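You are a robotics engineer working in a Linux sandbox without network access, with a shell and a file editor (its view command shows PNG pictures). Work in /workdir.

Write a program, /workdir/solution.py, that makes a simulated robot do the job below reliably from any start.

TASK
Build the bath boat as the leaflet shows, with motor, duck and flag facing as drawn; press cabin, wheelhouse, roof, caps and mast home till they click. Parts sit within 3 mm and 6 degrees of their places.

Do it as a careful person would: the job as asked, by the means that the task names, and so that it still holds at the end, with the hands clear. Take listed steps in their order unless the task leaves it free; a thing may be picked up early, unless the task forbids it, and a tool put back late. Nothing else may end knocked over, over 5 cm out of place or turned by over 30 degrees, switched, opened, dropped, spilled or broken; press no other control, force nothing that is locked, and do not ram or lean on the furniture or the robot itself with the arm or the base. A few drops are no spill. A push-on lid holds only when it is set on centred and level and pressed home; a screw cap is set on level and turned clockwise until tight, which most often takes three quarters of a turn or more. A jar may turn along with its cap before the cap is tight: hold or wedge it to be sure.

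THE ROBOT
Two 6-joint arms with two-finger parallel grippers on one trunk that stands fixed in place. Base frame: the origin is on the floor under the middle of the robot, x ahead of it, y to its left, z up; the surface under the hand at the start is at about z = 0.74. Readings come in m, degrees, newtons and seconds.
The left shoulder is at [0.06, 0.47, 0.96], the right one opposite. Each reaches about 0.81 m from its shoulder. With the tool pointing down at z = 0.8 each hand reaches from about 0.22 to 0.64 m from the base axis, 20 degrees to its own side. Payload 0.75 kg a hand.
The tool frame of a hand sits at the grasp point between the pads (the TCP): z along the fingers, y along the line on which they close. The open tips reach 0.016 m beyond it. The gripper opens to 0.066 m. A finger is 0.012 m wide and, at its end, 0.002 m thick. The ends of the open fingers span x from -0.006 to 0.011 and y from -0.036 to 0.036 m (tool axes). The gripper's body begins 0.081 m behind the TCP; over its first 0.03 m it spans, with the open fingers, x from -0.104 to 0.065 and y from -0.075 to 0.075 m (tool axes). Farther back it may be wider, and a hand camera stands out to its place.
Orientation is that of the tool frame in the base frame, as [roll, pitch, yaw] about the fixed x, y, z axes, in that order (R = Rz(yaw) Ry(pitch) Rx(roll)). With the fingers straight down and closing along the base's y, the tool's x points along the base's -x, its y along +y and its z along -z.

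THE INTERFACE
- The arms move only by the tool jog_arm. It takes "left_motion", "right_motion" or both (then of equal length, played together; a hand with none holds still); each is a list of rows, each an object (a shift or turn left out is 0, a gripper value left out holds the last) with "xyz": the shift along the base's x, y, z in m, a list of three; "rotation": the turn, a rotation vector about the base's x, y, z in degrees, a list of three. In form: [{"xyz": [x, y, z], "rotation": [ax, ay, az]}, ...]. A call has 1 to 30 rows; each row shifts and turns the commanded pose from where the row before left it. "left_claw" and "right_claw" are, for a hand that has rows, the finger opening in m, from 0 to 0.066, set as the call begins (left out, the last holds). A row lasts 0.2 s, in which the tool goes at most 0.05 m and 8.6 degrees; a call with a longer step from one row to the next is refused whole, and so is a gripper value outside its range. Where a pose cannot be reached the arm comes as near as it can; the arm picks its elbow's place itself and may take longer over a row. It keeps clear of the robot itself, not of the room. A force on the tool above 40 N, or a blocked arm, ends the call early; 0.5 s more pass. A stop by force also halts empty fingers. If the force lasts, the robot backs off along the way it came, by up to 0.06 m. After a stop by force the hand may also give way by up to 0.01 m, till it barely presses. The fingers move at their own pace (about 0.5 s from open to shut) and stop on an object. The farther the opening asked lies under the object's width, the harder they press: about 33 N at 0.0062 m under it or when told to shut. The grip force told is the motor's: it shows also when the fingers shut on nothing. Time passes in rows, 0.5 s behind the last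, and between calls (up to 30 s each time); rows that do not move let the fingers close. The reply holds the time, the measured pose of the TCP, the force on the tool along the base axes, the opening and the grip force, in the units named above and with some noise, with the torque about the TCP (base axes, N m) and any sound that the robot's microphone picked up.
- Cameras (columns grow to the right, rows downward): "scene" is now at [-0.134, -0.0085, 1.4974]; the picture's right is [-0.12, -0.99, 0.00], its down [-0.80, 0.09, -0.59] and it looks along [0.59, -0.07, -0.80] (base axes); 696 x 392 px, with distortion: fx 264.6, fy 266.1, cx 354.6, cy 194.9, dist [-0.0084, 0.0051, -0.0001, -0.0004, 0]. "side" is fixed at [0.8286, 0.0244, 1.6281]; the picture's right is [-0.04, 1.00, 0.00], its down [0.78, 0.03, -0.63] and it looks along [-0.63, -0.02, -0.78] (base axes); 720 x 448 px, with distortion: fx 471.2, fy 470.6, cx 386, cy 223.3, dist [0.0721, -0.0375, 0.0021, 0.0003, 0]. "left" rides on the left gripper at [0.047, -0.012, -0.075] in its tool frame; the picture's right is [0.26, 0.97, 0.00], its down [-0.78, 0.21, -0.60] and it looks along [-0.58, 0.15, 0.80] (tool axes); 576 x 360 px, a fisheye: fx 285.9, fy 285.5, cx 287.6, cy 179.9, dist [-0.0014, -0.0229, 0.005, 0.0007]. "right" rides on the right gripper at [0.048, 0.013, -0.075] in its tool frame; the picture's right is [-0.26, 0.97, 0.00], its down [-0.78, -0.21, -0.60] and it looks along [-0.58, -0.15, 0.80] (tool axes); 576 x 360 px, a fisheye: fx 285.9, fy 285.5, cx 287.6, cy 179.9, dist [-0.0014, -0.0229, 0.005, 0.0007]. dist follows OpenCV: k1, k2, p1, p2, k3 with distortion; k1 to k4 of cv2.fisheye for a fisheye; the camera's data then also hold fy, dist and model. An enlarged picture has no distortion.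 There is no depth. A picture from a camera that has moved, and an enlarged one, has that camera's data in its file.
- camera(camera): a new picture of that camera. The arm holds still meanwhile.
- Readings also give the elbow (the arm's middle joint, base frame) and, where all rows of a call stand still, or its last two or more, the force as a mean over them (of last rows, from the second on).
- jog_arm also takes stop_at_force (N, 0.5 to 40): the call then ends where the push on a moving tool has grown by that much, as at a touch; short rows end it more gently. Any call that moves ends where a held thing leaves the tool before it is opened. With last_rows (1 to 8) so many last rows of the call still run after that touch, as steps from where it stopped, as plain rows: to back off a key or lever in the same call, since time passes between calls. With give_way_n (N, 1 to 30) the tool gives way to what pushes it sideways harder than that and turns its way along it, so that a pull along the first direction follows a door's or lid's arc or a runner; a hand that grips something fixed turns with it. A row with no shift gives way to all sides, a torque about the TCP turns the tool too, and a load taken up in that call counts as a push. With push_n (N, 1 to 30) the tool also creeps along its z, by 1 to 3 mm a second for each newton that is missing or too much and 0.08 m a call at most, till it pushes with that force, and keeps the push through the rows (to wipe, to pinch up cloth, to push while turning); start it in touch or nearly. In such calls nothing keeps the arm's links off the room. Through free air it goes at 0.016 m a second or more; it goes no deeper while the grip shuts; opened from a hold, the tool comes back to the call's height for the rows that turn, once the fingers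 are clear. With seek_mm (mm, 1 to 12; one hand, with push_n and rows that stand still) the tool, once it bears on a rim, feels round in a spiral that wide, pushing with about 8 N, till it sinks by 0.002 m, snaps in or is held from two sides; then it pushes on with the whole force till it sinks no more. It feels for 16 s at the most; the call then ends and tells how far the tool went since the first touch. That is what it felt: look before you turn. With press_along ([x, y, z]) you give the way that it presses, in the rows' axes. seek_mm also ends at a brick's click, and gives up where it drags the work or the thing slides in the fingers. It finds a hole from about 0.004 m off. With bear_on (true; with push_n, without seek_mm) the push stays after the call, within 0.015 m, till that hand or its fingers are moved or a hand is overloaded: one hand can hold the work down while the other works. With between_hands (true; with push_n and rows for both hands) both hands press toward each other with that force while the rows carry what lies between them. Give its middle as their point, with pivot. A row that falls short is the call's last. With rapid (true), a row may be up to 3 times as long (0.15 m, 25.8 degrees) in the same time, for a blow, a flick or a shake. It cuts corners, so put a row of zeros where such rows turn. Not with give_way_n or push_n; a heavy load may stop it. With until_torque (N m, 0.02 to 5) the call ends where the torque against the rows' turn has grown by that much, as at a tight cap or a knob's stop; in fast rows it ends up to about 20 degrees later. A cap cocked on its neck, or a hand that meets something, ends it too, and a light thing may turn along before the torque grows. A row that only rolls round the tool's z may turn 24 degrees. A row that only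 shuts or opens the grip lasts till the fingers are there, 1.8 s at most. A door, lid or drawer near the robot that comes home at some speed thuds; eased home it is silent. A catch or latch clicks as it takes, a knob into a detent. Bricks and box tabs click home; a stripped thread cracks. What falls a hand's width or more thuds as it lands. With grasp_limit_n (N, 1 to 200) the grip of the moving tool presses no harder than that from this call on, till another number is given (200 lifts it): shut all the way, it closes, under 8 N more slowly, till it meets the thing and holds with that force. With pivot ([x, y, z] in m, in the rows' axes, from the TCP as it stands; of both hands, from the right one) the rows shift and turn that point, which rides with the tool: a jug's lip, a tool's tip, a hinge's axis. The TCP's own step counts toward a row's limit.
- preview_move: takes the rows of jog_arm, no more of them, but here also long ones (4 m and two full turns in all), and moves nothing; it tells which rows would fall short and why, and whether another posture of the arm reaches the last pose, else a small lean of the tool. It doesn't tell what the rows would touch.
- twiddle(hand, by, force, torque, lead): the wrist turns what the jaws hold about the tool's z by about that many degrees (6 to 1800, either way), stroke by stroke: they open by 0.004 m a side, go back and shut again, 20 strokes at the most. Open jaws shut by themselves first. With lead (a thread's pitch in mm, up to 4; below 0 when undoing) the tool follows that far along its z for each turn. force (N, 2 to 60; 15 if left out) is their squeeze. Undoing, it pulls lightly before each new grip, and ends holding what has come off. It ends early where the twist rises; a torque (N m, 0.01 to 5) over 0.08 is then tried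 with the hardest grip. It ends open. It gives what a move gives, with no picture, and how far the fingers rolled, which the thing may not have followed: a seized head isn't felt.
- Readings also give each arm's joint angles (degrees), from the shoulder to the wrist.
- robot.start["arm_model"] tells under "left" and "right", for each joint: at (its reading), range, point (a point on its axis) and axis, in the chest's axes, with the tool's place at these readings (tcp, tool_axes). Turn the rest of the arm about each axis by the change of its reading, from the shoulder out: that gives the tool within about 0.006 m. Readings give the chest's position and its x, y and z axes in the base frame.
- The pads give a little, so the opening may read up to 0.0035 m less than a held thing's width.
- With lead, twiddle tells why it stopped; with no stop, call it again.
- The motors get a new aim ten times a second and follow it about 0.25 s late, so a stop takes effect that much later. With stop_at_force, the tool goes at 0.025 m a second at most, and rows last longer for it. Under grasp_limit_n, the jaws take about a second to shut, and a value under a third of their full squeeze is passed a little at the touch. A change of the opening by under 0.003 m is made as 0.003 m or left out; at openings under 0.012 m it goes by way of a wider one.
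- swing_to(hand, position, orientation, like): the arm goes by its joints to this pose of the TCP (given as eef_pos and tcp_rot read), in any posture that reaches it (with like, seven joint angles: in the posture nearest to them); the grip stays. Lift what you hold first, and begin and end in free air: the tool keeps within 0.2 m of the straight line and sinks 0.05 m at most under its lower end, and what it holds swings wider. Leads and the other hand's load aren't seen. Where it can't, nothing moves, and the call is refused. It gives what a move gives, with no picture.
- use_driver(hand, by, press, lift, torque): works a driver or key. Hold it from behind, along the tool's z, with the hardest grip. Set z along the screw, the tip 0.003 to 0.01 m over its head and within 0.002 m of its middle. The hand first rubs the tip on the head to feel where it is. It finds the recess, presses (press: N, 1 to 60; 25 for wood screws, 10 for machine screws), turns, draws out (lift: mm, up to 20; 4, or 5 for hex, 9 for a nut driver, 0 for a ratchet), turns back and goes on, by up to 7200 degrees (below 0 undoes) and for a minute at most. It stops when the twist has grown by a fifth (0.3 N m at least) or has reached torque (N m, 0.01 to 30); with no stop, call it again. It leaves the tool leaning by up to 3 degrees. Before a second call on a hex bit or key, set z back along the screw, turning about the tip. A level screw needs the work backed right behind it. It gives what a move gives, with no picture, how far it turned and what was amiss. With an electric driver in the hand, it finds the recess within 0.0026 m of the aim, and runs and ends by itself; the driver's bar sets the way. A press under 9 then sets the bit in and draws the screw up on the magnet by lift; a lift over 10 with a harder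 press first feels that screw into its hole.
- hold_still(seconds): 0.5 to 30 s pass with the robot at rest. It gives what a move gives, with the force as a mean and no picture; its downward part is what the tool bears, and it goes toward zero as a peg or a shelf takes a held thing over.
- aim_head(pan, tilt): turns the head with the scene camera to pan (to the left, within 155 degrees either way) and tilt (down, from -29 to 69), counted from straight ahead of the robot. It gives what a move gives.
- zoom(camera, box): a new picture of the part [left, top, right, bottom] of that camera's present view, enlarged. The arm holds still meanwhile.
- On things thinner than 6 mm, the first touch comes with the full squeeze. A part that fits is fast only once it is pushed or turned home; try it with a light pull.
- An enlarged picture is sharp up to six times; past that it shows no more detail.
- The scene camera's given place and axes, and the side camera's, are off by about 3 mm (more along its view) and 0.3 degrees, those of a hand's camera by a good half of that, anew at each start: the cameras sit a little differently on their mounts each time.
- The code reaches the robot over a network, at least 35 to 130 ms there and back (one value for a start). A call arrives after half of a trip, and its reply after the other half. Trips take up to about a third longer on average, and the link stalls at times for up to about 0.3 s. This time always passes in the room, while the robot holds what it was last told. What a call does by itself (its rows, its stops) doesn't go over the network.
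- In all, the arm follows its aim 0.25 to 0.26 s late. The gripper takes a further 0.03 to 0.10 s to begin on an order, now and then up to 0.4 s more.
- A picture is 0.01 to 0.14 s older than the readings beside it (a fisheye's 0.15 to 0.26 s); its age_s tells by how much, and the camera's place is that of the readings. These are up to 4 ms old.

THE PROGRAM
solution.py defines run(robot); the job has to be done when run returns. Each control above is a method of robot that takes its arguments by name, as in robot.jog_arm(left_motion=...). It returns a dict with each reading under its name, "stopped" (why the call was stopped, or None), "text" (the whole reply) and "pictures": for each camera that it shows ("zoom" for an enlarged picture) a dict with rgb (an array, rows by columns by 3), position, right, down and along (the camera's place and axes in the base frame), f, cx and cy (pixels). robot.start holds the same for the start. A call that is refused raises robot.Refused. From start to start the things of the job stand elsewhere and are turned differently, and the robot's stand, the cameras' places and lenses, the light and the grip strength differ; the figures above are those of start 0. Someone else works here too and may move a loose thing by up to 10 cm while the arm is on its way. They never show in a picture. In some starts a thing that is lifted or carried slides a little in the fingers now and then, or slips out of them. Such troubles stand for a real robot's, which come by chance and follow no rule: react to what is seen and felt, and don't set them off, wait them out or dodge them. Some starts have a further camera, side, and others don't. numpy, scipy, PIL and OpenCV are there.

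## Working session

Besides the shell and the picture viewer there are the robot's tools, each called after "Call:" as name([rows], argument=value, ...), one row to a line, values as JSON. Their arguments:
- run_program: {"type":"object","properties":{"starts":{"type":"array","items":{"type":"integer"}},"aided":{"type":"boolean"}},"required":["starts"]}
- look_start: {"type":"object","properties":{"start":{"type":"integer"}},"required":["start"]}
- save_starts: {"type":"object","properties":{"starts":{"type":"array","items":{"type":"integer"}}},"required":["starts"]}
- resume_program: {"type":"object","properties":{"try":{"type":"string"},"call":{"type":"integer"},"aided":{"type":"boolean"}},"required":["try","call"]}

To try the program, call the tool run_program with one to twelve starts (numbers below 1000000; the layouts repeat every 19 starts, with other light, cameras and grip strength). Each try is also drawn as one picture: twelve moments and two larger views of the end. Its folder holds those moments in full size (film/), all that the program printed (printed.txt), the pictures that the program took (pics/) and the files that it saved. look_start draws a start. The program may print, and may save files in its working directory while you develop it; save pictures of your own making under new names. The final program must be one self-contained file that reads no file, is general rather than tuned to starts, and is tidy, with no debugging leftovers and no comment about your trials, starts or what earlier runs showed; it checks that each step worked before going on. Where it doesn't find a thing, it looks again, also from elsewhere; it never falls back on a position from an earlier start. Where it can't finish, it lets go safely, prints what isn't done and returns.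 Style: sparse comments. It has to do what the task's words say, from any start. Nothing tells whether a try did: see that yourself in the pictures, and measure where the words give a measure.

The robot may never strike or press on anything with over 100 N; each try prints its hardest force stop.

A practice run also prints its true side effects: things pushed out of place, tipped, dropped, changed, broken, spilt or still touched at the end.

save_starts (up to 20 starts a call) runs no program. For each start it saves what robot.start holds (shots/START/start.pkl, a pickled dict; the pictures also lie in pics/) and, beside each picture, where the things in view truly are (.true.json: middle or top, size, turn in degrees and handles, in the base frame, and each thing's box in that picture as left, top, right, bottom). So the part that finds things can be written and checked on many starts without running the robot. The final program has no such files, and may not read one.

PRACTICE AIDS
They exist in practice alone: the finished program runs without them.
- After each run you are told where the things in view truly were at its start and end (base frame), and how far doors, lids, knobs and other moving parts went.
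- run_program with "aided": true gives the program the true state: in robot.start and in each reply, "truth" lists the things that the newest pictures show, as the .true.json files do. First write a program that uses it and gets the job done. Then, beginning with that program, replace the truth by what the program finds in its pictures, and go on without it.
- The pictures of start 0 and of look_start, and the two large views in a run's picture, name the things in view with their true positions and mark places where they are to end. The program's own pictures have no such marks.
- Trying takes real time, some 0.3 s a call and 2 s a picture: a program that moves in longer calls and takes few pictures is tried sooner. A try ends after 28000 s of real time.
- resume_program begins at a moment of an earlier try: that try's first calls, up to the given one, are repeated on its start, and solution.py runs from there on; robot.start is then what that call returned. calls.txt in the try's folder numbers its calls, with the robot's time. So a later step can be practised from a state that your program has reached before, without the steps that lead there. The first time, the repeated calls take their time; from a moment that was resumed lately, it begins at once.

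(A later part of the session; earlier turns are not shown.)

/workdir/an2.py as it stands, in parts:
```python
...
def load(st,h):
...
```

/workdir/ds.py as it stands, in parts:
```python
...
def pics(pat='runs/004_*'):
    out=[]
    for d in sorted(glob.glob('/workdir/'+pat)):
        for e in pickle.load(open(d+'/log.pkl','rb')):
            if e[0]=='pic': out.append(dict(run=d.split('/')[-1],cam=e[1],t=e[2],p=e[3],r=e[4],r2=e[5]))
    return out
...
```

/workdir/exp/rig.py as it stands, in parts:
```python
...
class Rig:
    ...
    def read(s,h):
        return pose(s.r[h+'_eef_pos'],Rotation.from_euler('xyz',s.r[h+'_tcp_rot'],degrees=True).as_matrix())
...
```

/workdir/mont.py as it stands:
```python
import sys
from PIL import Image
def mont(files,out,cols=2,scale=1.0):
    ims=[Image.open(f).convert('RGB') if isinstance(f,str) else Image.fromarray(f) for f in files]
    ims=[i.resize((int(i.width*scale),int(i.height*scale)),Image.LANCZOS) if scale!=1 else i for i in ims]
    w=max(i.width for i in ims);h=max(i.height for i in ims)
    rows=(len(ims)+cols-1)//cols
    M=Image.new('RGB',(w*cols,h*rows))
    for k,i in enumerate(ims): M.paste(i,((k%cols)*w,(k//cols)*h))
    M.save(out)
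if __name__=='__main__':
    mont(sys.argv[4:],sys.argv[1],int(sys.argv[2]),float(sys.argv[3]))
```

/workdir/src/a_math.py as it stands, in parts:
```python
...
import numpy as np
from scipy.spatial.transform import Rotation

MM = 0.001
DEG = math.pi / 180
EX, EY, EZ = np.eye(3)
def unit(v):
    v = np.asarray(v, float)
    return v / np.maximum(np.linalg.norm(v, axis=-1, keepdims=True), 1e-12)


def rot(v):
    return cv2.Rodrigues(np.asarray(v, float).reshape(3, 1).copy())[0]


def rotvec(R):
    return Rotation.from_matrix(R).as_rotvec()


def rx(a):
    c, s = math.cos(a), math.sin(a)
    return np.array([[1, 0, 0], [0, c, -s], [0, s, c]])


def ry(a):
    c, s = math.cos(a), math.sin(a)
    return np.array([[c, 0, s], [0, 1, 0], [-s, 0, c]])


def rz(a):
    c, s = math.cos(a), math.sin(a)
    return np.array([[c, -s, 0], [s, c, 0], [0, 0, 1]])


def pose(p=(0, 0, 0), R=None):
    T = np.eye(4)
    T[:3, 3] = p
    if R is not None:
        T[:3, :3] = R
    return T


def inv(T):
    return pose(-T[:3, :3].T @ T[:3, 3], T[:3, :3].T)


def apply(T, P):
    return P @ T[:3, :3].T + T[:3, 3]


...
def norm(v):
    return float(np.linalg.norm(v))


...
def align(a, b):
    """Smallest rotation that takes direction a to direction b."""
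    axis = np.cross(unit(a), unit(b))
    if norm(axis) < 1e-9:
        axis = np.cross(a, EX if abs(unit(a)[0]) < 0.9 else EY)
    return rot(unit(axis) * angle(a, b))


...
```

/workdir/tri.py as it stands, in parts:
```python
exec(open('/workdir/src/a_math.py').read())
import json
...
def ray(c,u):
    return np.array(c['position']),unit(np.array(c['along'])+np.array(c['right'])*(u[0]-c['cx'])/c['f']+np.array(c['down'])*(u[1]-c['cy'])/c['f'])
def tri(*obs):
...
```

View /tmp/a.png

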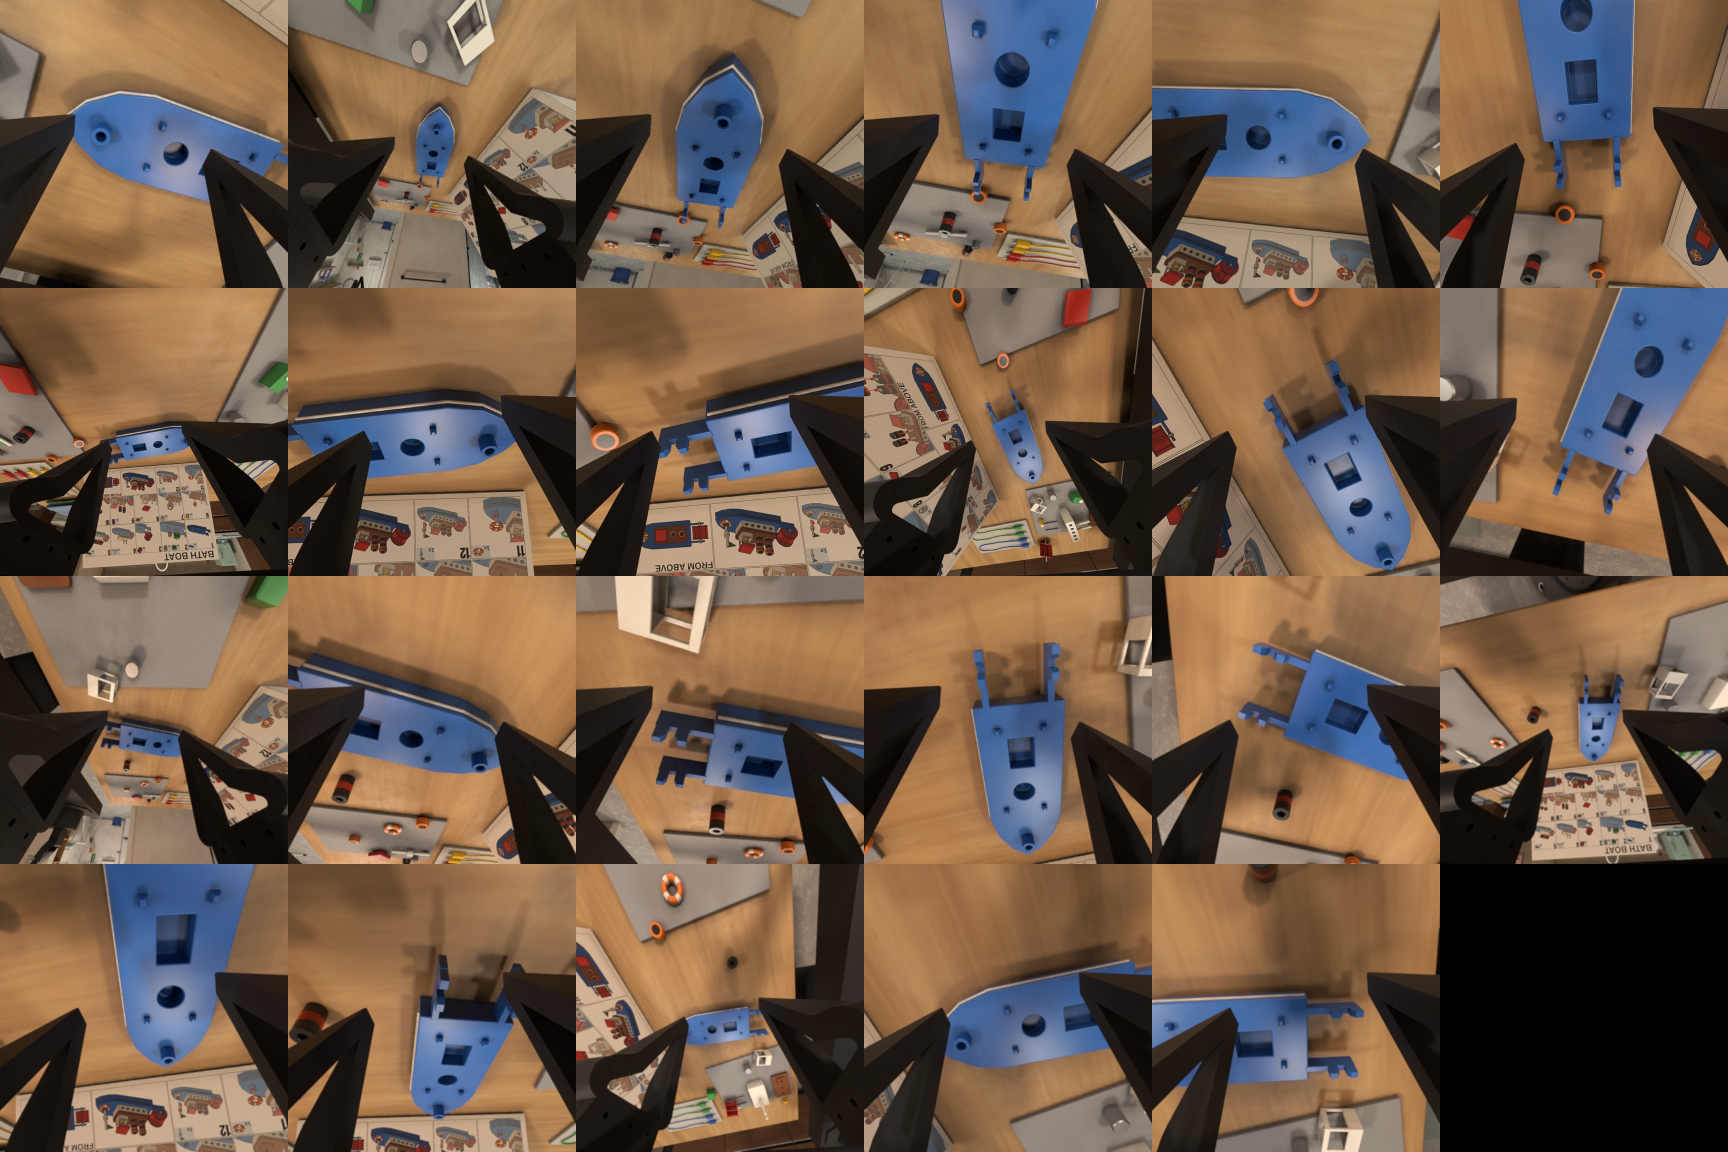

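```bash
cd /workdir; sed -i 's/^from scipy.spatial.transform import Rotation/from scipy.spatial import ConvexHull, Delaunay, cKDTree\nfrom scipy.spatial.transform import Rotation/' src/a_math.py
cat > src/b_shape.py <<'E'

# ---------------------------------------------------------------- shapes (drawn in mm)

BLUE, GREEN, RED, WHITE, BROWN, YELLOW, ORANGE, BLACK, STEEL, NAVY, WOOD, GREY, HAND = range(13)


def rect(x0, x1, y0, y1):
    return np.array([[x0, y0], [x1, y0], [x1, y1], [x0, y1]], float)


def square(half, x=0.0, y=0.0):
    return rect(x - half, x + half, y - half, y + half)


def circle(r, x=0.0, y=0.0, n=32):
    a = np.arange(n) * 2 * math.pi / n
    r = r * (1 + (math.pi / n) ** 2 / 3)
    return np.c_[x + r * np.cos(a), y + r * np.sin(a)]


def level(outline, z):
    return np.c_[outline, np.full(len(outline), float(z))]


class Shape:
    """A surface of flat quadrilaterals, with the creases and colours a camera sees of it."""

    def __init__(self):
        self.corners, self.colours, self.keys = [], [], []

    def face(self, points, colour, key=None):
        self.corners.append([points[min(i, len(points) - 1)] for i in range(4)])
        self.colours.append(colour)
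        self.keys.append(key)

    def loft(self, rings, colour, T=None, smooth=False):
        rings = [apply(T, r) for r in rings] if T is not None else rings
        n, first = len(rings[0]), len(self.keys)
        for k, (a, b) in enumerate(zip(rings, rings[1:])):
            for i in range(n):
                j = (i + 1) % n
                tint = colour(k, i) if callable(colour) else colour
                flat = n < 12 or abs(np.cross(a[1] - a[0], a[2] - a[0]) @ (b[0] - a[0])) < 1e-9
                self.face([a[i], a[j], b[j], b[i]], tint,
                          (first, tint) if smooth else None if flat else (first, k, tint))
        return self

    def cover(self, outline, z, colour, holes=(), up=True, T=None):
        points = np.vstack([outline, *holes])
        for corners in Delaunay(points).simplices:
            mid = tuple(points[corners].mean(0))
            if all(cv2.pointPolygonTest(h.astype(np.float32), mid, False) < 0 for h in holes):
                P = level(points[corners], z)[::1 if up else -1]
                self.face(P if T is None else apply(T, P), colour)
        return self

    def prism(self, sections, colour, T=None):
        self.loft([level(o, z) for o, z in sections], colour, T)
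        self.cover(*sections[0], colour, up=False, T=T)
        return self.cover(*sections[-1], colour, T=T)

    def box(self, x0, x1, y0, y1, z0, z1, colour, T=None):
        return self.prism([(rect(x0, x1, y0, y1), z0), (rect(x0, x1, y0, y1), z1)], colour, T)

    def lathe(self, profile, colour, T=None, smooth=False, n=32):
        return self.loft([level(circle(r, n=n), z) for r, z in profile], colour, T, smooth)

    def done(self):
        raw = np.array(self.corners, float)
        normals = np.cross(raw[:, 2] - raw[:, 0], raw[:, 3] - raw[:, 1])
        self.areas = np.linalg.norm(normals, axis=1) / 2 * MM * MM
        self.normals = unit(normals)
        self.colours = np.array(self.colours)
        planes = np.round(np.c_[self.normals * 50, (self.normals * raw[:, 0]).sum(1) * 5 + 0.013])
        names = {}
        self.patches = np.array([names.setdefault(key or (*plane, c), len(names))
                                 for key, plane, c in zip(self.keys, planes.tolist(), self.colours)])
        _, self.firsts, index = np.unique(np.round(raw.reshape(-1, 3), 3), axis=0,
                                          return_index=True, return_inverse=True)
        self.points = raw.reshape(-1, 3)[self.firsts] * MM
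        self.quads = index.reshape(-1, 4)
        self.offsets = (self.normals * self.points[self.quads[:, 0]]).sum(1)
        sides = {}
        for f, quad in enumerate(self.quads.tolist()):
            for a, b in zip(quad, quad[1:] + quad[:1]):
                if a != b:
                    sides.setdefault((min(a, b), max(a, b)), []).append(f)
        self.edges = np.array([(*ends, faces[i], faces[min(i + 1, len(faces) - 1)])
                               for ends, faces in sides.items() for i in range(0, len(faces), 2)])
        f, g = self.edges[:, 2:].T
        self.creased = (self.patches[f] != self.patches[g]) | (f == g)
        self.low, self.high = self.points.min(0), self.points.max(0)
        self.middle = (self.low + self.high) / 2
        self.radius = float(np.linalg.norm(self.points - self.middle, axis=1).max())
        self.convex = self.points[ConvexHull(self.points).vertices]
        return self

E
cat > exp/pmodels.py <<'E'

class Par(dict):
    def __call__(s,name,default):
        return s.setdefault(name,default)
def m_hull(p):
    s=Shape()
    xs=p('stern',-77);w=p('w',42);h=p('h',30)
    def line(o,oz=0):
        half=[(xs,-w-o),(p('x1',62)+o*.15,-w-o),(p('x2',93)+o*.5,-p('y2',32)-o*.85)]
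        return np.array(half+[(p('bow',125.5)+o*1.4,0)]+[(x,-y) for x,y in half[::-1]],float)
    top=line(0)
    s.loft([level(top,p('z0',0)),level(top,h)],BLUE)
    motor=rect(p('m0',-45),p('m1',-10),-p('mw',13.2),p('mw',13.2))
    bal=circle(p('br',12.2),p('bx',20.5))
    s.cover(top,h,BLUE,[motor,bal])
    s.cover(top,p('z0',0),BLUE,up=False)
    for hole,z in((motor,p('mz',14)),(bal,p('bz',14))):
        s.loft([level(hole,h),level(hole,z)],BLUE); s.cover(hole,z,BLUE)
    for x in(p('lx0',-54.5),p('lx1',43)):
        for y in(-p('ly',21.5),p('ly',21.5)):
            a=p('la',2.6)
            s.prism([(square(a,x,y),h),(square(a,x,y),p('lz1',33.5)),(square(p('lb',1.4),x,y),p('lz2',36))],BLUE)
    s.lathe([(p('sr',7.5),h),(p('sr',7.5),p('sz',46)),(p('sr2',4.8),p('sz',46)),(p('sr3',3.8),p('sz2',45)),(p('sr3',3.8),20),(0,20)],BLUE,pose([p('sx',92.5),0,0]))
    for sg in(-1,1):
        y0,y1=sorted((sg*p('ay0',26),sg*p('ay1',32)))
        ax=p('ax',-112)
        s.box(p('ax0',-125.5),xs,y0,y1,p('az0',16),p('az1',30),BLUE)
        s.box(p('ax0',-125.5),p('ax1',-99),y0,y1,p('az1',30),p('az2',34),BLUE)
        for xo,d in((p('ax0',-125.5),-1),(p('ax1',-99),1)):
            a=sorted((xo,ax+d*p('as',3.5)));b=sorted((xo,ax+d*p('at',6.5)))
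            s.prism([(rect(*a,y0,y1),p('az2',34)),(rect(*a,y0,y1),p('az3',42)),(rect(*b,y0,y1),p('az4',46))],BLUE)
    rail=line(p('ro',0)); rail[[0,-1],0]+=p('rx',1)
    for a,b in zip(rail,rail[1:]):
        d=np.r_[b-a,0]
        s.lathe([(p('rr',1.5),0),(p('rr',1.5),norm(d))],WHITE,pose([*a,p('rz',22)],align(EZ,d)),n=12)
    return s
def m_motor(p):
    s=Shape();a=p('a',16);b=p('b',12);c=p('c',1.5);h=p('h',30)
    s.prism([(rect(-a+c,a-c,-b+c,b-c),0),(rect(-a,a,-b,b),p('cz',3)),(rect(-a,a,-b,b),h)],GREEN)
    x=p('gx',-8)
    s.lathe([(p('gr',6.5),h),(p('gr',6.5),p('gz',32)),(0,p('gz',32))],WHITE,pose([x,0,0]),n=16)
    return s
def m_ballast(p):
    r=p('r',11);c=p('c',1.5);cz=p('cz',1.5);h=p('h',30)
    return Shape().lathe([(0,0),(r-c,0),(r,cz),(r,h-cz),(r-c,h),(0,h)],STEEL)
def m_wheel(p):
    s=Shape();T=pose(R=rx(-90*DEG));r=p('r',27);w=p('w',22);t=p('t',3);c=p('c',0.5);ar=p('ar',3);L=p('L',35)
    for a,b in((-w,-w+t),(w-t,w)):
        s.lathe([(0,a),(r-c,a),(r,a+c),(r,b-c),(r-c,b),(0,b)],RED,T,n=48)
    s.lathe([(p('hr',5),-w+t),(p('hr',5),w-t)],RED,T,n=16)
    s.lathe([(0,-L),(ar-.6,-L),(ar,-L+.6),(ar,-w)],STEEL,T,n=16)
    s.lathe([(ar,w),(ar,L-.6),(ar-.6,L),(0,L)],STEEL,T,n=16)
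    for k in range(8):
        s.box(4,p('pr',26),-w+t,w-t,-p('pt',1),p('pt',1),RED,pose(R=ry(k*45*DEG)))
    return s
def m_cabin(p):
    s=Shape();a=p('a',55);b=p('b',28);h=p('h',26);t=p('t',3)
    o=rect(-a,a,-b,b);i=rect(-a+t,a-t,-b+t,b-t)
    s.loft([level(i,h-3),level(i,0),level(o,0),level(o,h)],WHITE)
    s.cover(o,h,WHITE);s.cover(i,h-3,WHITE,up=False)
    r=p('pr',4)
    for x in(p('px0',-38),p('px1',-10)):
        s.lathe([(r,h),(r,p('pz1',77.5)),(p('pr2',3),p('pz',79)),(0,p('pz',79))],WHITE,pose([x,0,0]),n=20)
    for k in range(-2,3):
        for sg in(1,-1):
            s.lathe([(p('wr',5),0),(0,0)],NAVY,pose([k*p('wd',19),sg*(b+p('wo',0.2)),p('wz',12)],rx(-sg*90*DEG)),n=16)
    return s
def m_deck(p):
    s=Shape();a=p('a',58);b=p('b',29);h=p('h',8);r=p('r',7)
    o=np.vstack([np.array([sx*(a-r),sy*(b-r)])+r*np.array([[math.cos(t),math.sin(t)] for t in(k+np.arange(5)/4)*90*DEG]) for k,(sx,sy) in enumerate(((1,1),(-1,1),(-1,-1),(1,-1)))])
    holes=[circle(p('hr',4.8),x,n=20) for x in(p('hx0',-38),p('hx1',-10))]
    s.loft([level(o,0),level(o,h)],BROWN);s.cover(o,h,BROWN,holes);s.cover(o,0,BROWN,holes,up=False)
    for c in holes: s.loft([level(c,h),level(c,0)],BROWN)
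    x=p('bx',31);q=p('bq',13.5)
    s.prism([(square(q,x),h),(square(q,x),p('bz1',12.5)),(square(p('bq2',12.7),x),p('bz',14))],BROWN)
    s.lathe([(p('pr',2.5),p('bz',14)),(p('pr',2.5),p('pz1',20.5)),(p('pr2',1.5),p('pz',22)),(0,p('pz',22))],BROWN,pose([x,0,0]),n=16)
    return s
def m_duck(p):
    s=Shape();r=p('r',8.3)
    s.lathe([(0,9),(p('hr',3),9),(p('hr',3),1),(p('hr2',4),0),(r,0),(r,p('z1',9)),(p('r2',8),p('z2',12.5)),(p('r3',5.5),p('z3',15))],YELLOW,n=24)
    s.lathe([(p('r4',4.5),p('z3',15)),(p('r5',6.7),p('z5',17.5)),(p('r6',6.7),p('z6',21.5)),(p('r7',4.8),p('z7',24.3))],YELLOW,n=24,smooth=True)
    s.lathe([(0,p('z7',24.3)),(p('cr',5.3),p('z7',24.3)),(p('cr',5.3),p('z8',27)),(0,p('z8',27))],WHITE,n=24)
    s.box(5,p('bx',11.5),-p('bw',3),p('bw',3),p('bz0',17.3),p('bz1',19.7),ORANGE)
    for y in(-1,1):
        e=p('er',1.0)
        s.lathe([(0,-e),(e*.87,-e/2),(e*.87,e/2),(0,e)],BLACK,pose([p('ex',5.6),y*p('ey',3.2),p('ez',22)]),smooth=True,n=8)
    return s
def m_house(p):
    s=Shape();a=p('a',17);i=p('i',14);z1=p('z1',16);z2=p('z2',37);h=p('h',42);c=p('c',13)
    for lo,hi in((0,z1),(z2,h)):
        s.loft([level(square(i),lo),level(square(a),lo),level(square(a),hi),level(square(i),hi),level(square(i),lo)],WHITE)
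    for k in range(4):
        s.box(c,a,c,a,z1,z2,WHITE,pose(R=rz(k*90*DEG)))
    return s
def m_roof(p):
    s=Shape();a=p('a',20);z=p('z',7);h=p('h',15);q=p('q',13.5)
    s.prism([(square(a),z),(square(a),h-p('cz',1)),(square(a-p('c',1)),h)],RED)
    s.prism([(square(q-1.2),0),(square(q),2),(square(q),z)],RED)
    return s
def m_funnel(p):
    r=p('r',10.5);i=p('i',4.7);c=p('c',1.2);h=p('h',36);z0=p('z0',12.5);z1=p('z1',23.5)
    return Shape().lathe([(i+c,0),(r,0),(r,z0),(r,z1),(r,h),(i+c,h),(i,h-c),(i,c),(i+c,0)],lambda k,_:RED if k==2 else BLACK)
def m_cap(p):
    r=p('r',12);h=p('h',13)
    return Shape().lathe([(0,9),(4.2,9),(4.2,1),(5.2,0),(r,0),(r,p('z1',8)),(r,p('z2',11.8)),(p('r2',10.8),h),(p('r3',8),h),(0,h)],lambda k,_:BLACK if k==8 else ORANGE)
def m_ring(p):
    R=p('R',13);r=p('r',5)
    return Shape().lathe([(R+r*math.cos(a),5+r*math.sin(a)) for a in np.arange(17)*22.5*DEG],lambda _,i:WHITE if i%9<3 else ORANGE,smooth=True,n=36)
def m_mast(p):
    s=Shape();r=p('r',3.7);h=p('h',92);c0=p('c0',36);c1=p('c1',50);cr=p('cr',8.5)
    s.lathe([(0,0),(p('tr',2.5),0),(p('r0',3.6),p('tz',2)),(p('r0',3.6),c0)],WHITE,n=20)
    s.lathe([(r,c1),(r,h-.6),(r-.6,h),(0,h)],WHITE,n=20)
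    s.lathe([(0,c0),(cr,c0),(cr,c1),(0,c1)],WHITE,n=24)
    flag=np.array([[-r+.3,p('f0',70)],[-r+.3,p('f1',89)],[p('fx',-28.5),p('fz',80)]])
    s.prism([(flag,-p('ft',0.5)),(flag,p('ft',0.5))],GREEN,pose(R=rx(90*DEG)))
    return s
MODELS={'toy boat hull':m_hull,'clockwork motor':m_motor,'ballast weight':m_ballast,'paddle wheel':m_wheel,'boat cabin':m_cabin,'upper deck':m_deck,'duck captain':m_duck,'wheelhouse':m_house,'wheelhouse roof':m_roof,'boat funnel':m_funnel,'funnel cap':m_cap,'toy life ring':m_ring,'flag mast':m_mast}
E
cat > src/d_view.py <<'E'

# ---------------------------------------------------------------- seeing

def spread(counts):
    """For runs of these lengths: which run each item is in, and its place in that run."""
    run = np.repeat(np.arange(len(counts)), counts)
    return run, np.arange(len(run)) - np.repeat(np.cumsum(counts) - counts, counts)


class View:
    """An undistorted picture, and the pose of its camera (x right, y down, z ahead)."""

    def __init__(self, picture, T=None):
        self.rgb = np.asarray(picture["rgb"])
        self.f = float(picture["f"])
        self.centre = np.array([picture["cx"], picture["cy"]], float) - 0.5
        self.size = np.array(self.rgb.shape[1::-1])
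        self.T = camera_pose(picture) if T is None else T
        self.smooth = cv2.GaussianBlur(self.rgb.astype(np.float32), (0, 0), 0.8)
        self.cache = {}

    def project(self, P):
        P = (P - self.T[:3, 3]) @ self.T[:3, :3]
        return P[..., :2] / np.maximum(P[..., 2:], 1e-3) * self.f + self.centre, P[..., 2]

    def ray(self, uv):
        d = (np.asarray(uv, float) - self.centre) / self.f
        return np.concatenate([d, np.ones_like(d[..., :1])], -1) @ self.T[:3, :3].T

    def on_plane(self, uv, z):
        d = self.ray(uv)
        return self.T[:3, 3] + d * ((z - self.T[2, 3]) / np.minimum(d[..., 2:], -1e-3))

    def holds(self, uv, border=0):
        return np.all((uv >= border) & (uv <= self.size - 1 - border), axis=-1)

    def sample(self, image, uv):
        return cv2.remap(image, uv.astype(np.float32), None, cv2.INTER_LINEAR,
                         borderMode=cv2.BORDER_REPLICATE)

    def grain(self):
        """Edge direction at each pixel as a doubled angle, fading out where the edge is faint."""
        if "grain" not in self.cache:
            gx, gy = (cv2.Sobel(self.smooth, cv2.CV_32F, *d, scale=1 / 8) for d in ((1, 0), (0, 1)))
            terms = np.dstack([(gx * gx - gy * gy).sum(2), 2 * (gx * gy).sum(2), (gx * gx + gy * gy).sum(2)])
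            terms = cv2.GaussianBlur(terms, (0, 0), 0.7)
            self.cache["grain"] = terms[..., :2] / (terms[..., 2:] + 6 * self.noise() ** 2 + 4)
        return self.cache["grain"]

    def noise(self):
        if "noise" not in self.cache:
            step = np.linalg.norm(self.smooth[::3, 2::3][:, :150] - self.smooth[::3, :-2:3][:, :150], axis=2) / 2
            self.cache["noise"] = max(0.3, float(np.percentile(step, 40)))
        return self.cache["noise"]


def camera_pose(picture):
    axes = np.array([picture["right"], picture["down"], picture["along"]]).T
    return pose(picture["position"], Rotation.from_matrix(axes).as_matrix())


class Drawing:
    """What a view would show of these (shape, pose) bodies, round the first `own` of them."""

    def __init__(self, view, bodies, own=1, limit=300):
        self.view, self.bodies, self.own = view, bodies, own
        self.seen = [view.project(apply(T, s.points)) for s, T in bodies]
        self.front = [s.normals @ apply(inv(T), view.T[:3, 3]) > s.offsets + 1e-7 for s, T in bodies]
        uv = np.vstack([uv for uv, _ in self.seen[:own]])
        self.corner = np.clip(np.floor(uv.min(0)) - 6, 0, view.size - 2)
        extent = np.clip(np.ceil(uv.max(0)) + 6, self.corner + 2, view.size) - self.corner
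        self.scale = min(2.0, limit / math.sqrt(extent.prod()))
        self.w, self.h = (extent * self.scale).astype(int) + 1
        parts = []
        for k, ((s, _), (uv, z), front) in enumerate(zip(bodies, self.seen, self.front)):
            faces = np.flatnonzero(front & (z[s.quads].min(1) > 0.004))
            parts.append(((uv[s.quads[faces]] - self.corner) * self.scale, 1 / z[s.quads[faces]],
                          np.full(len(faces), k), s.patches[faces] + 1000 * k, s.colours[faces]))
        uv, near, body, patch, colour = (np.concatenate(p) for p in zip(*parts))
        self.face, self.near = self.rasterise(uv, near)
        self.body, self.patch, self.colour = (np.r_[a, -1] for a in (body, patch, colour))

    def rasterise(self, uv, near):
        x, y = uv[..., 0], uv[..., 1]
        ax, ay, an = (v[:, 2] - v[:, 0] for v in (x, y, near))
        bx, by, bn = (v[:, 3] - v[:, 1] for v in (x, y, near))
        det = ax * by - ay * bx
        top = np.clip(np.ceil(y.min(1)), 0, self.h).astype(int)
        rows = np.clip(np.floor(y.max(1)) + 1, 0, self.h).astype(int) - top
        f, row = spread(np.where((np.abs(det) > 1e-6) & (x.max(1) >= 0) & (x.min(1) < self.w), rows, 0))
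        row = row + top[f]
        x0, y0, x1, y1 = x[f], y[f], np.roll(x, -1, 1)[f], np.roll(y, -1, 1)[f]
        t = (row[:, None] - y0) / np.where(y1 == y0, 1e-12, y1 - y0)
        cut, crosses = x0 + t * (x1 - x0), (t >= 0) & (t <= 1)
        left = np.clip(np.ceil(np.where(crosses, cut, 1e9).min(1)), 0, self.w).astype(int)
        right = np.clip(np.floor(np.where(crosses, cut, -1e9).max(1)) + 1, 0, self.w).astype(int)
        per_x, per_y = (an * by - ay * bn)[f] / det[f], (ax * bn - an * bx)[f] / det[f]
        start = near[f, 0] + per_x * (left - x0[:, 0]) + per_y * (row - y0[:, 0])
        span, i = spread(np.maximum(right - left, 0))
        keys = (((start[span] + per_x[span] * i) * 1e6).astype(np.int64) << 16) + (f + 1)[span]
        depth = np.zeros(self.h * self.w, np.int64)
        np.maximum.at(depth, (row * self.w + left)[span] + i, keys)
        depth = depth.reshape(self.h, self.w)
        return (depth & 0xFFFF) - 1, (depth >> 16) / 1e6

    def at(self, uv):
        x, y = np.moveaxis(np.round((uv - self.corner) * self.scale).astype(int), -1, 0)
        x, y = np.clip(x, 0, self.w - 1), np.clip(y, 0, self.h - 1)
        return self.face[y, x], 1 / np.maximum(self.near[y, x], 1e-3)

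    def outline(self, count=400):
        """Evenly spaced points on the visible creases and contours."""
        found = []
        for k in range(self.own):
            (s, T), (uv, z), front = self.bodies[k], self.seen[k], self.front[k]
            a, b, f, g = s.edges.T
            e = np.flatnonzero(((s.creased & (front[f] | front[g])) | (front[f] != front[g]))
                               & (np.minimum(z[a], z[b]) > 0.01))
            found.append((apply(T, s.points[a[e]]), apply(T, s.points[b[e]]), uv[b[e]] - uv[a[e]],
                          np.full(len(e), k), e))
        A, B, run, body, edge = (np.concatenate(p) for p in zip(*found))
        lengths = np.linalg.norm(run, axis=1)
        ends = np.cumsum(lengths)
        marks = np.arange(0.3, lengths.sum(), max(1.0, lengths.sum() / (5 * count)))
        e = np.searchsorted(ends, marks)
        t = 1 - (ends[e] - marks) / lengths[e]
        P = A[e] + t[:, None] * (B[e] - A[e])
        uv, z = self.view.project(P)
        across = run[e][:, ::-1] * [1, -1] / lengths[e, None]
        pixel = max(1.0, 1 / self.scale)
        face, depth = self.at(uv[:, None] + across[:, None] * (pixel * np.array([-1.1, 1.1, -3.5, 3.5]))[:, None])
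        slack = 0.0002 + 3 * pixel * z / self.view.f
        close = np.abs(depth[:, :2] - z[:, None]) < slack[:, None]
        ok = self.view.holds(uv, 3) & (self.patch[face[:, 0]] != self.patch[face[:, 1]])
        ok &= (close & (self.body[face[:, :2]] == body[e, None])).any(1)
        ok &= depth[:, :2].min(1) > z - 2 * slack
        ok &= (self.colour[face] != HAND).all(1)
        keep = np.flatnonzero(ok)
        keep = keep[np.linspace(0, len(keep) - 1, min(count, len(keep))).astype(int)]
        e = e[keep]
        return Outline(P[keep], unit(B[e] - A[e]), self.colour[face[keep, 2:]], body[e], edge[e], t[keep],
                       self.patch[face[keep, :2]] == self.patch[face[keep, 2:]])


class Outline:
    def __init__(self, P, along, colours, body, edge, t, alone):
        self.P, self.along, self.colours, self.body = P, along, colours, body
        self.edge, self.t, self.alone = edge, t, alone

    def locate(self, view, T=np.eye(4)):
        P = apply(T, self.P)
        uv, z = view.project(P)
        run = unit(view.project(P + 1e-4 * self.along @ T[:3, :3].T)[0] - uv)
        return P, uv, z, run[:, ::-1] * [1, -1]

E
cat > dev.py <<'E'
import os,sys,pickle,time,json,glob
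from PIL import Image
for _f in ['src/a_math.py','src/b_shape.py','exp/pmodels.py','src/d_view.py','src/e_fit.py','src/k_kin.py']:
    if os.path.exists('/workdir/'+_f): exec(compile(open('/workdir/'+_f).read(),_f,'exec'))
from mont import mont
np.set_printoptions(precision=2,suppress=True,linewidth=200)
PAL=np.array([[50,100,200],[50,160,60],[200,40,30],[230,225,210],[150,80,50],[220,170,30],[230,110,30],[40,40,40],[130,130,140],[30,50,90],[200,150,90],[120,120,120],[20,20,20],[90,90,90]],float)
def shade(d):
    rng=np.random.default_rng(0);k=rng.uniform(.6,1,100000)
    return (PAL[d.colour[d.face]]*k[d.patch[d.face]][...,None]).astype(np.uint8)
def overlay(view,outs,size=420,pad=12,box=None,cols=((0,255,255),(255,0,255),(0,255,0),(255,255,0))):
    uvs=[view.project(o.P)[0] if hasattr(o,'P') else o for o in outs]
    al=np.vstack(uvs)
    if len(al)==0: al=np.array([[0,0],view.size])
    lo,hi=(al.min(0)-pad,al.max(0)+pad) if box is None else (np.array(box[:2]),np.array(box[2:]))
    c=(lo+hi)/2;a=(hi-lo).max()/2;s=size/(2*a)
    im=cv2.warpAffine(view.rgb,np.array([[s,0,-s*(c[0]-a)],[0,s,-s*(c[1]-a)]]),(size,size),flags=cv2.INTER_CUBIC)
    for k,uv in enumerate(uvs):
        for p in (uv-(c-a))*s:
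            cv2.circle(im,(int(p[0]*16),int(p[1]*16)),6,cols[k%len(cols)],-1,cv2.LINE_AA,4)
    return im
def label(im,t):
    im=np.ascontiguousarray(im)
    cv2.putText(im,t,(3,13),0,0.45,(0,0,0),3);cv2.putText(im,t,(3,13),0,0.45,(255,255,255),1);return im
E
python3 - <<'E'
from dev import *
ims=[]
v=View(dict(rgb=np.zeros((280,280,3),np.uint8),f=600,cx=140,cy=140),np.eye(4))
for n,m in MODELS.items():
    t=time.time();s=m(Par()).done();t1=time.time()
    for R in (rx(125*DEG)@rz(-0.6),):
        T=pose([0,0,s.radius*4.8],R)@pose(-s.middle)
        t2=time.time();d=Drawing(v,[(s,T)],limit=200);o=d.outline(300);t3=time.time()
        im=np.zeros((280,280,3),np.uint8);sh=cv2.resize(shade(d),None,fx=1/d.scale,fy=1/d.scale);x,y=d.corner.astype(int);sh=sh[:280-y,:280-x];im[y:y+sh.shape[0],x:x+sh.shape[1]]=sh
        v.rgb=im;ims.append(overlay(v,[o],300))
    print(n,len(s.quads),round(t1-t,2),round(t3-t2,4),(s.high-s.low)*1000)
mont(ims,'/tmp/a.png',5)
E
```

```text
toy boat hull 485 0.02 0.0037 [252.04  87.07  46.  ]
clockwork motor 44 0.0 0.0025 [32. 24. 32.]
ballast weight 160 0.01 0.0025 [22.07 22.07 30.  ]
paddle wheel 656 0.02 0.0043 [54.08 70.   54.08]
boat cabin 296 0.01 0.0028 [110.   56.4  79. ]
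upper deck 244 0.01 0.0023 [116.  58.  22.]
duck captain 368 0.01 0.0028 [19.85 16.69 27.  ]
wheelhouse 64 0.0 0.0024 [34. 34. 42.]
wheelhouse roof 24 0.0 0.002 [40. 40. 15.]
boat funnel 256 0.01 0.0041 [21.07 21.07 36.  ]
funnel cap 288 0.01 0.0029 [24.08 24.08 13.  ]
toy life ring 576 0.02 0.0029 [36.09 36.09 10.  ]
flag mast 197 0.01 0.0025 [37.05 17.1  92.  ]
```

View /tmp/a.png

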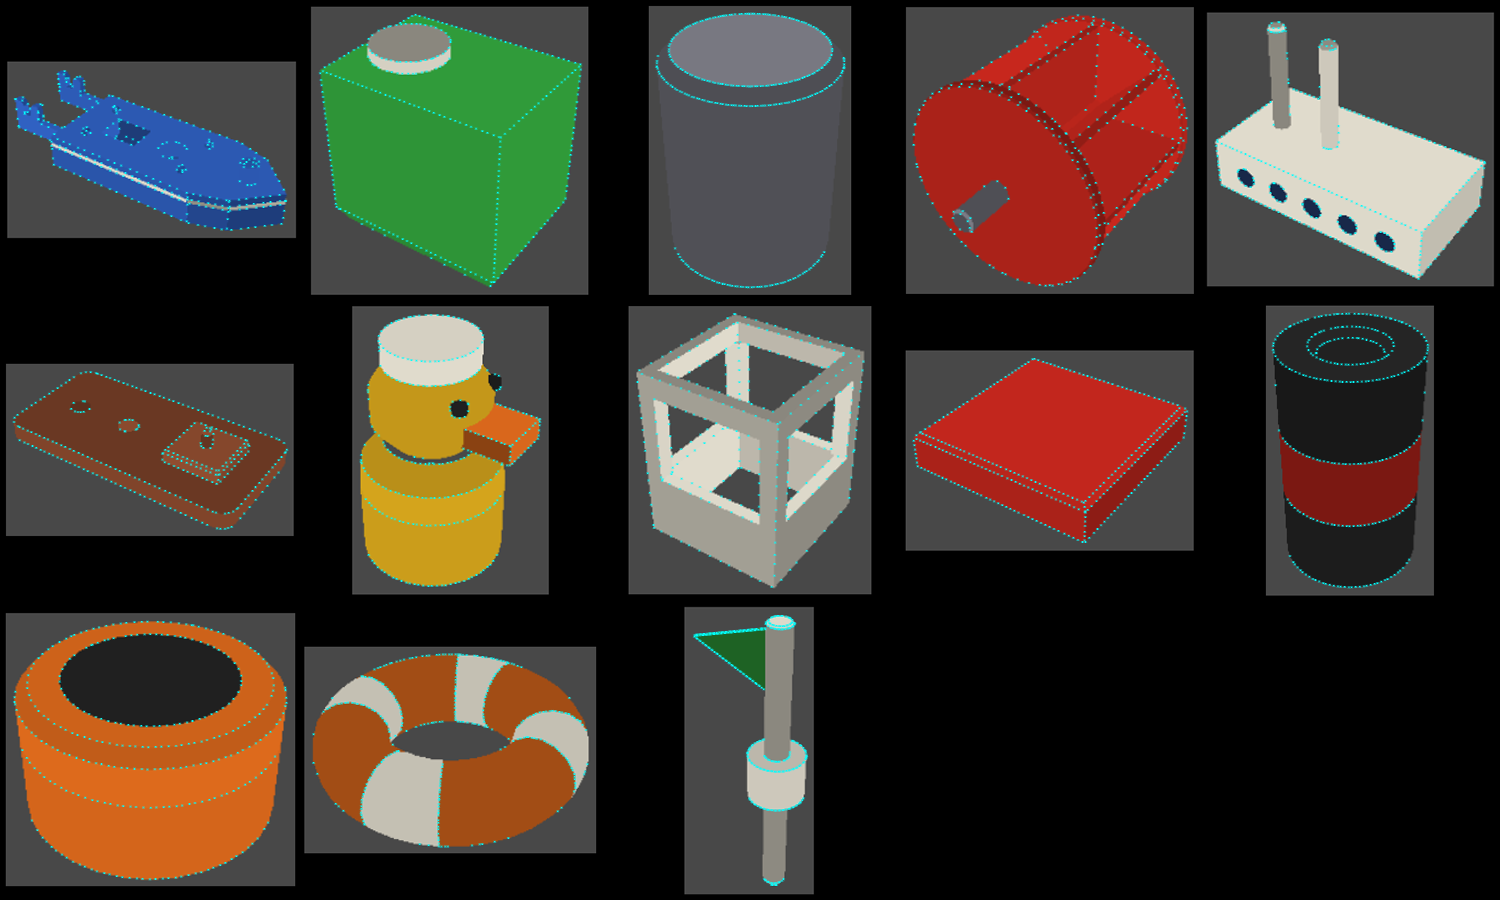

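```bash
cd /workdir; python3 - <<'E'
s=open('src/d_view.py').read()
s=s.replace("""                          np.full(len(e), k), e))
        A, B, run, body, edge = (np""","""                          np.full(len(e), k), e, s.patches[s.edges[e, 2:]] + 1000 * k))
        A, B, run, body, edge, beside = (np""")
s=s.replace("""        close = np.abs(depth[:, :2] - z[:, None]) < slack[:, None]
        ok = self.view.holds(uv, 3) & (self.patch[face[:, 0]] != self.patch[face[:, 1]])
        ok &= (close & (self.body[face[:, :2]] == body[e, None])).any(1)
        ok &= depth[:, :2].min(1) > z - 2 * slack
""","""        patch, behind = self.patch[face[:, :2]], (depth[:, :2] - z[:, None]) / slack[:, None]
        mine = (patch[:, :, None] == beside[e, None]).any(2) & (np.abs(behind) < 1 + 0.004 / slack[:, None])
        ok = self.view.holds(uv, 3) & (patch[:, 0] != patch[:, 1]) & (mine | (behind > -1.5)).all(1)
        ok &= (mine | ((np.abs(behind) < 1) & (self.body[face[:, :2]] == body[e, None]))).any(1)
""")
s=s.replace("self.patch[face[keep, :2]] == self.patch[face[keep, 2:]])","patch[keep] == self.patch[face[keep, 2:]])")
open('src/d_view.py','w').write(s)
E
cat > src/e_fit.py <<'E'

def edge_candidates(view, uv, across, reach, colours=None, keep=4):
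    """The likeliest edges along each point's normal: their offsets in pixels and their weights."""
    steps = np.arange(-reach - 3, reach + 4, dtype=float)
    line = uv[:, None] + across[:, None] * steps[:, None]
    side = across[:, None, ::-1] * [1.3, -1.3]
    a, b = view.sample(view.smooth, line + side), view.sample(view.smooth, line - side)
    profile = (a + b + view.sample(view.smooth, line)) / 3
    rise = np.linalg.norm(profile[:, 2:] - profile[:, :-2], axis=2) / 2
    drift = np.linalg.norm((a - b)[:, 1:-1], axis=2) / 2.6
    before, here, after = rise[:, 1:-3], rise[:, 2:-2], rise[:, 3:-1]
    floor = 2.2 * view.noise() + 0.5
    weight = here ** 2 / (here ** 2 + floor ** 2) * (here / (here + 6)) ** 0.5
    weight *= (here ** 2 / (here ** 2 + drift[:, 2:-2] ** 2 + 1e-6)) ** 4
    weight *= (here >= before) & (here > after) & view.holds(line[:, 3:-3], 1)
    if colours is not None:
        weight *= colour_agreement(view, line, colours)
    offset = steps[3:-3] + 0.5 * (before - after) / np.minimum(before - 2 * here + after, -1e-6)
    best = np.argsort(-weight, 1)[:, :keep]
    weight = np.take_along_axis(weight, best, 1)
    return np.where(weight > 0, np.take_along_axis(offset, best, 1), 0), weight


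def sensitivity(view, P, uv, z, across, pivot):
    """Pixels along each normal per shift and turn of the bodies about the pivot."""
    n = np.c_[across, -(across * (uv - view.centre)).sum(1) / view.f] * (view.f / z)[:, None]
    n = n @ view.T[:3, :3].T
    return np.c_[n, np.cross(P - pivot, n)]


def best_shift(view, uv, across, reach, stride=1):
    """Scores of all shifts of an outline in the picture, by how well edge directions agree."""
    grain = view.grain()
    doubled = np.c_[across[:, 0] ** 2 - across[:, 1] ** 2, 2 * across[:, 0] * across[:, 1]].astype(np.float32)
    steps = np.arange(-reach, reach + 1, stride)
    x, y = (np.clip(np.round(uv[:, k, None]).astype(int) + steps, 0, view.size[k] - 1) for k in (0, 1))
    return np.einsum("nyxk,nk->yx", grain[y[:, :, None], x[:, None, :]], doubled) / len(uv), steps


class Fit:
    """Moves a group of bodies, as one, until their outline lies on the picture's edges.

    sigma is how far off they may be: three shifts and three turns about the pivot, or a covariance."""

    def __init__(self, view, bodies, sigma, others=(), pivot=None, reach=(12, 6, 3), count=300, colour=True):
        self.view, self.start, self.others, self.colour = view, bodies, list(others), colour
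        self.pivot = apply(bodies[0][1], bodies[0][0].middle) if pivot is None else pivot
        sigma = np.asarray(sigma, float)
        self.prior = np.linalg.inv(np.diag(sigma ** 2) if sigma.ndim == 1 else sigma)
        self.change, self.score, self.count = np.zeros(6), 0.0, count
        self.information = np.zeros((6, 6))
        for r in reach:
            if not self.step(r):
                break

    @property
    def motion(self):
        return pose(self.pivot + self.change[:3], rot(self.change[3:])) @ pose(-self.pivot)

    @property
    def bodies(self):
        M = self.motion
        return [(s, M @ T) for s, T in self.start]

    @property
    def T(self):
        return self.motion @ self.start[0][1]

    def step(self, reach):
        view = self.view
        self.drawing = Drawing(view, self.bodies + self.others, len(self.start), 160 if reach > 4 else 300)
        self.outline = o = self.drawing.outline(self.count)
        if len(o.P) < 12:
            self.score = 0.0
            return False
        P, uv, z, across = o.locate(view)
        offset, weight = edge_candidates(view, uv, across, reach, o.colours if self.colour else None)
        J = sensitivity(view, P, uv, z, across, self.pivot + self.change[:3])
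        trust = np.where(o.alone.all(1), 1.0, 0.5) * min(1.0, 60 / len(P))
        x = np.zeros(6)
        for blur in np.geomspace(reach * 0.55, max(0.6, reach * 0.13), 9):
            near = weight * np.exp(-0.5 * ((offset - (J @ x)[:, None]) / blur) ** 2)
            total = near.sum(1) + 1e-9
            target = (near * offset).sum(1) / total
            w = trust * total / (total + 0.12) / blur ** 2
            self.information = J.T @ (J * w[:, None])
            x = np.linalg.solve(self.information + self.prior, J.T @ (w * target) - self.prior @ self.change)
        self.change = np.r_[self.change[:3] + x[:3], rotvec(rot(x[3:]) @ rot(self.change[3:]))]
        self.J, self.weights, self.residual = J, w, target - J @ x
        self.matched = (weight * np.exp(-0.5 * ((offset - (J @ x)[:, None]) / 0.9) ** 2)).max(1)
        self.score = float(self.matched.mean())
        return True

E
cat > calib0.py <<'E'
# first poses for the hand pictures, from the rounded truth, with a coarse shift search
from dev import *
from ds import pics
P=pics()
PAR={n:Par() for n in MODELS}
if os.path.exists('par.json'):
    for n,v in json.load(open('par.json')).items(): PAR[n].update(v)
SH={n:m(PAR[n]).done() for n,m in MODELS.items()}
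def shift_fit(v,s,T,reach=70,sig=None):
    best=None
    for a in(-5,-2.5,0,2.5,5):
      for sc in(0.96,1,1.04):
        c=apply(T,s.middle);ax=unit(c-v.T[:3,3])
        T1=pose(v.T[:3,3]+(c-v.T[:3,3])*sc,rot(ax*a*DEG))@pose(-c)@T
        o=Drawing(v,[(s,T1)],limit=150).outline(150)
        if len(o.P)<20: continue
        _,uv,z,n=o.locate(v)
        S,st=best_shift(v,uv,n,reach,2)
        j,i=np.unravel_index(S.argmax(),S.shape)
        if best is None or S.max()>best[0]:
            u0=v.project(c)[0]
            R=align(v.ray(u0),v.ray(u0+[st[i],st[j]]))
            best=(S.max(),pose(v.T[:3,3],R)@pose(-v.T[:3,3])@T1)
    return Fit(v,[(s,best[1])],[.01]*3+[.08]*3,reach=(12,8,5,3,3),colour=False,count=400)
if __name__=='__main__':
    out=[];ims=[]
    s=SH['toy boat hull']
    for k,p in enumerate(P):
        if 'hull' not in p['t']['name']: continue
        t=[x for x in p['r2']['truth'] if 'hull' in x['name']]
        t=t[0] if t else p['t']
        T=pose([*t['centre'][:2],0.74],rz(t['yaw']*DEG))
        v=View(p['p']);f=shift_fit(v,s,T,70 if p['cam'] in('left','right') else 24)
        out.append((k,f.T,f.score,T))
        ims.append(label(overlay(v,[f.outline],300),f'{k} {f.score:.2f}'))
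    pickle.dump(out,open('hull0.pkl','wb'))
    print(np.array([o[2] for o in out]))
    mont(ims[::3][:20],'/tmp/a.png',5)
E
time python3 calib0.py
```

```text
[0.48 0.47 0.36 0.46 0.36 0.52 0.4  0.53 0.51 0.42 0.39 0.53 0.51 0.49 0.48 0.54 0.55 0.49 0.52 0.38 0.48 0.46 0.4  0.45 0.34 0.39 0.34 0.44 0.38 0.46 0.53 0.31 0.44 0.39 0.37 0.47 0.5  0.43 0.46
 0.32 0.57 0.57 0.53 0.44 0.45 0.52 0.55 0.58 0.43 0.52 0.45 0.43 0.36 0.47 0.37 0.46 0.53 0.44 0.4  0.36 0.36]
real	0m17.298s
user	0m17.079s
sys	0m0.404s
```

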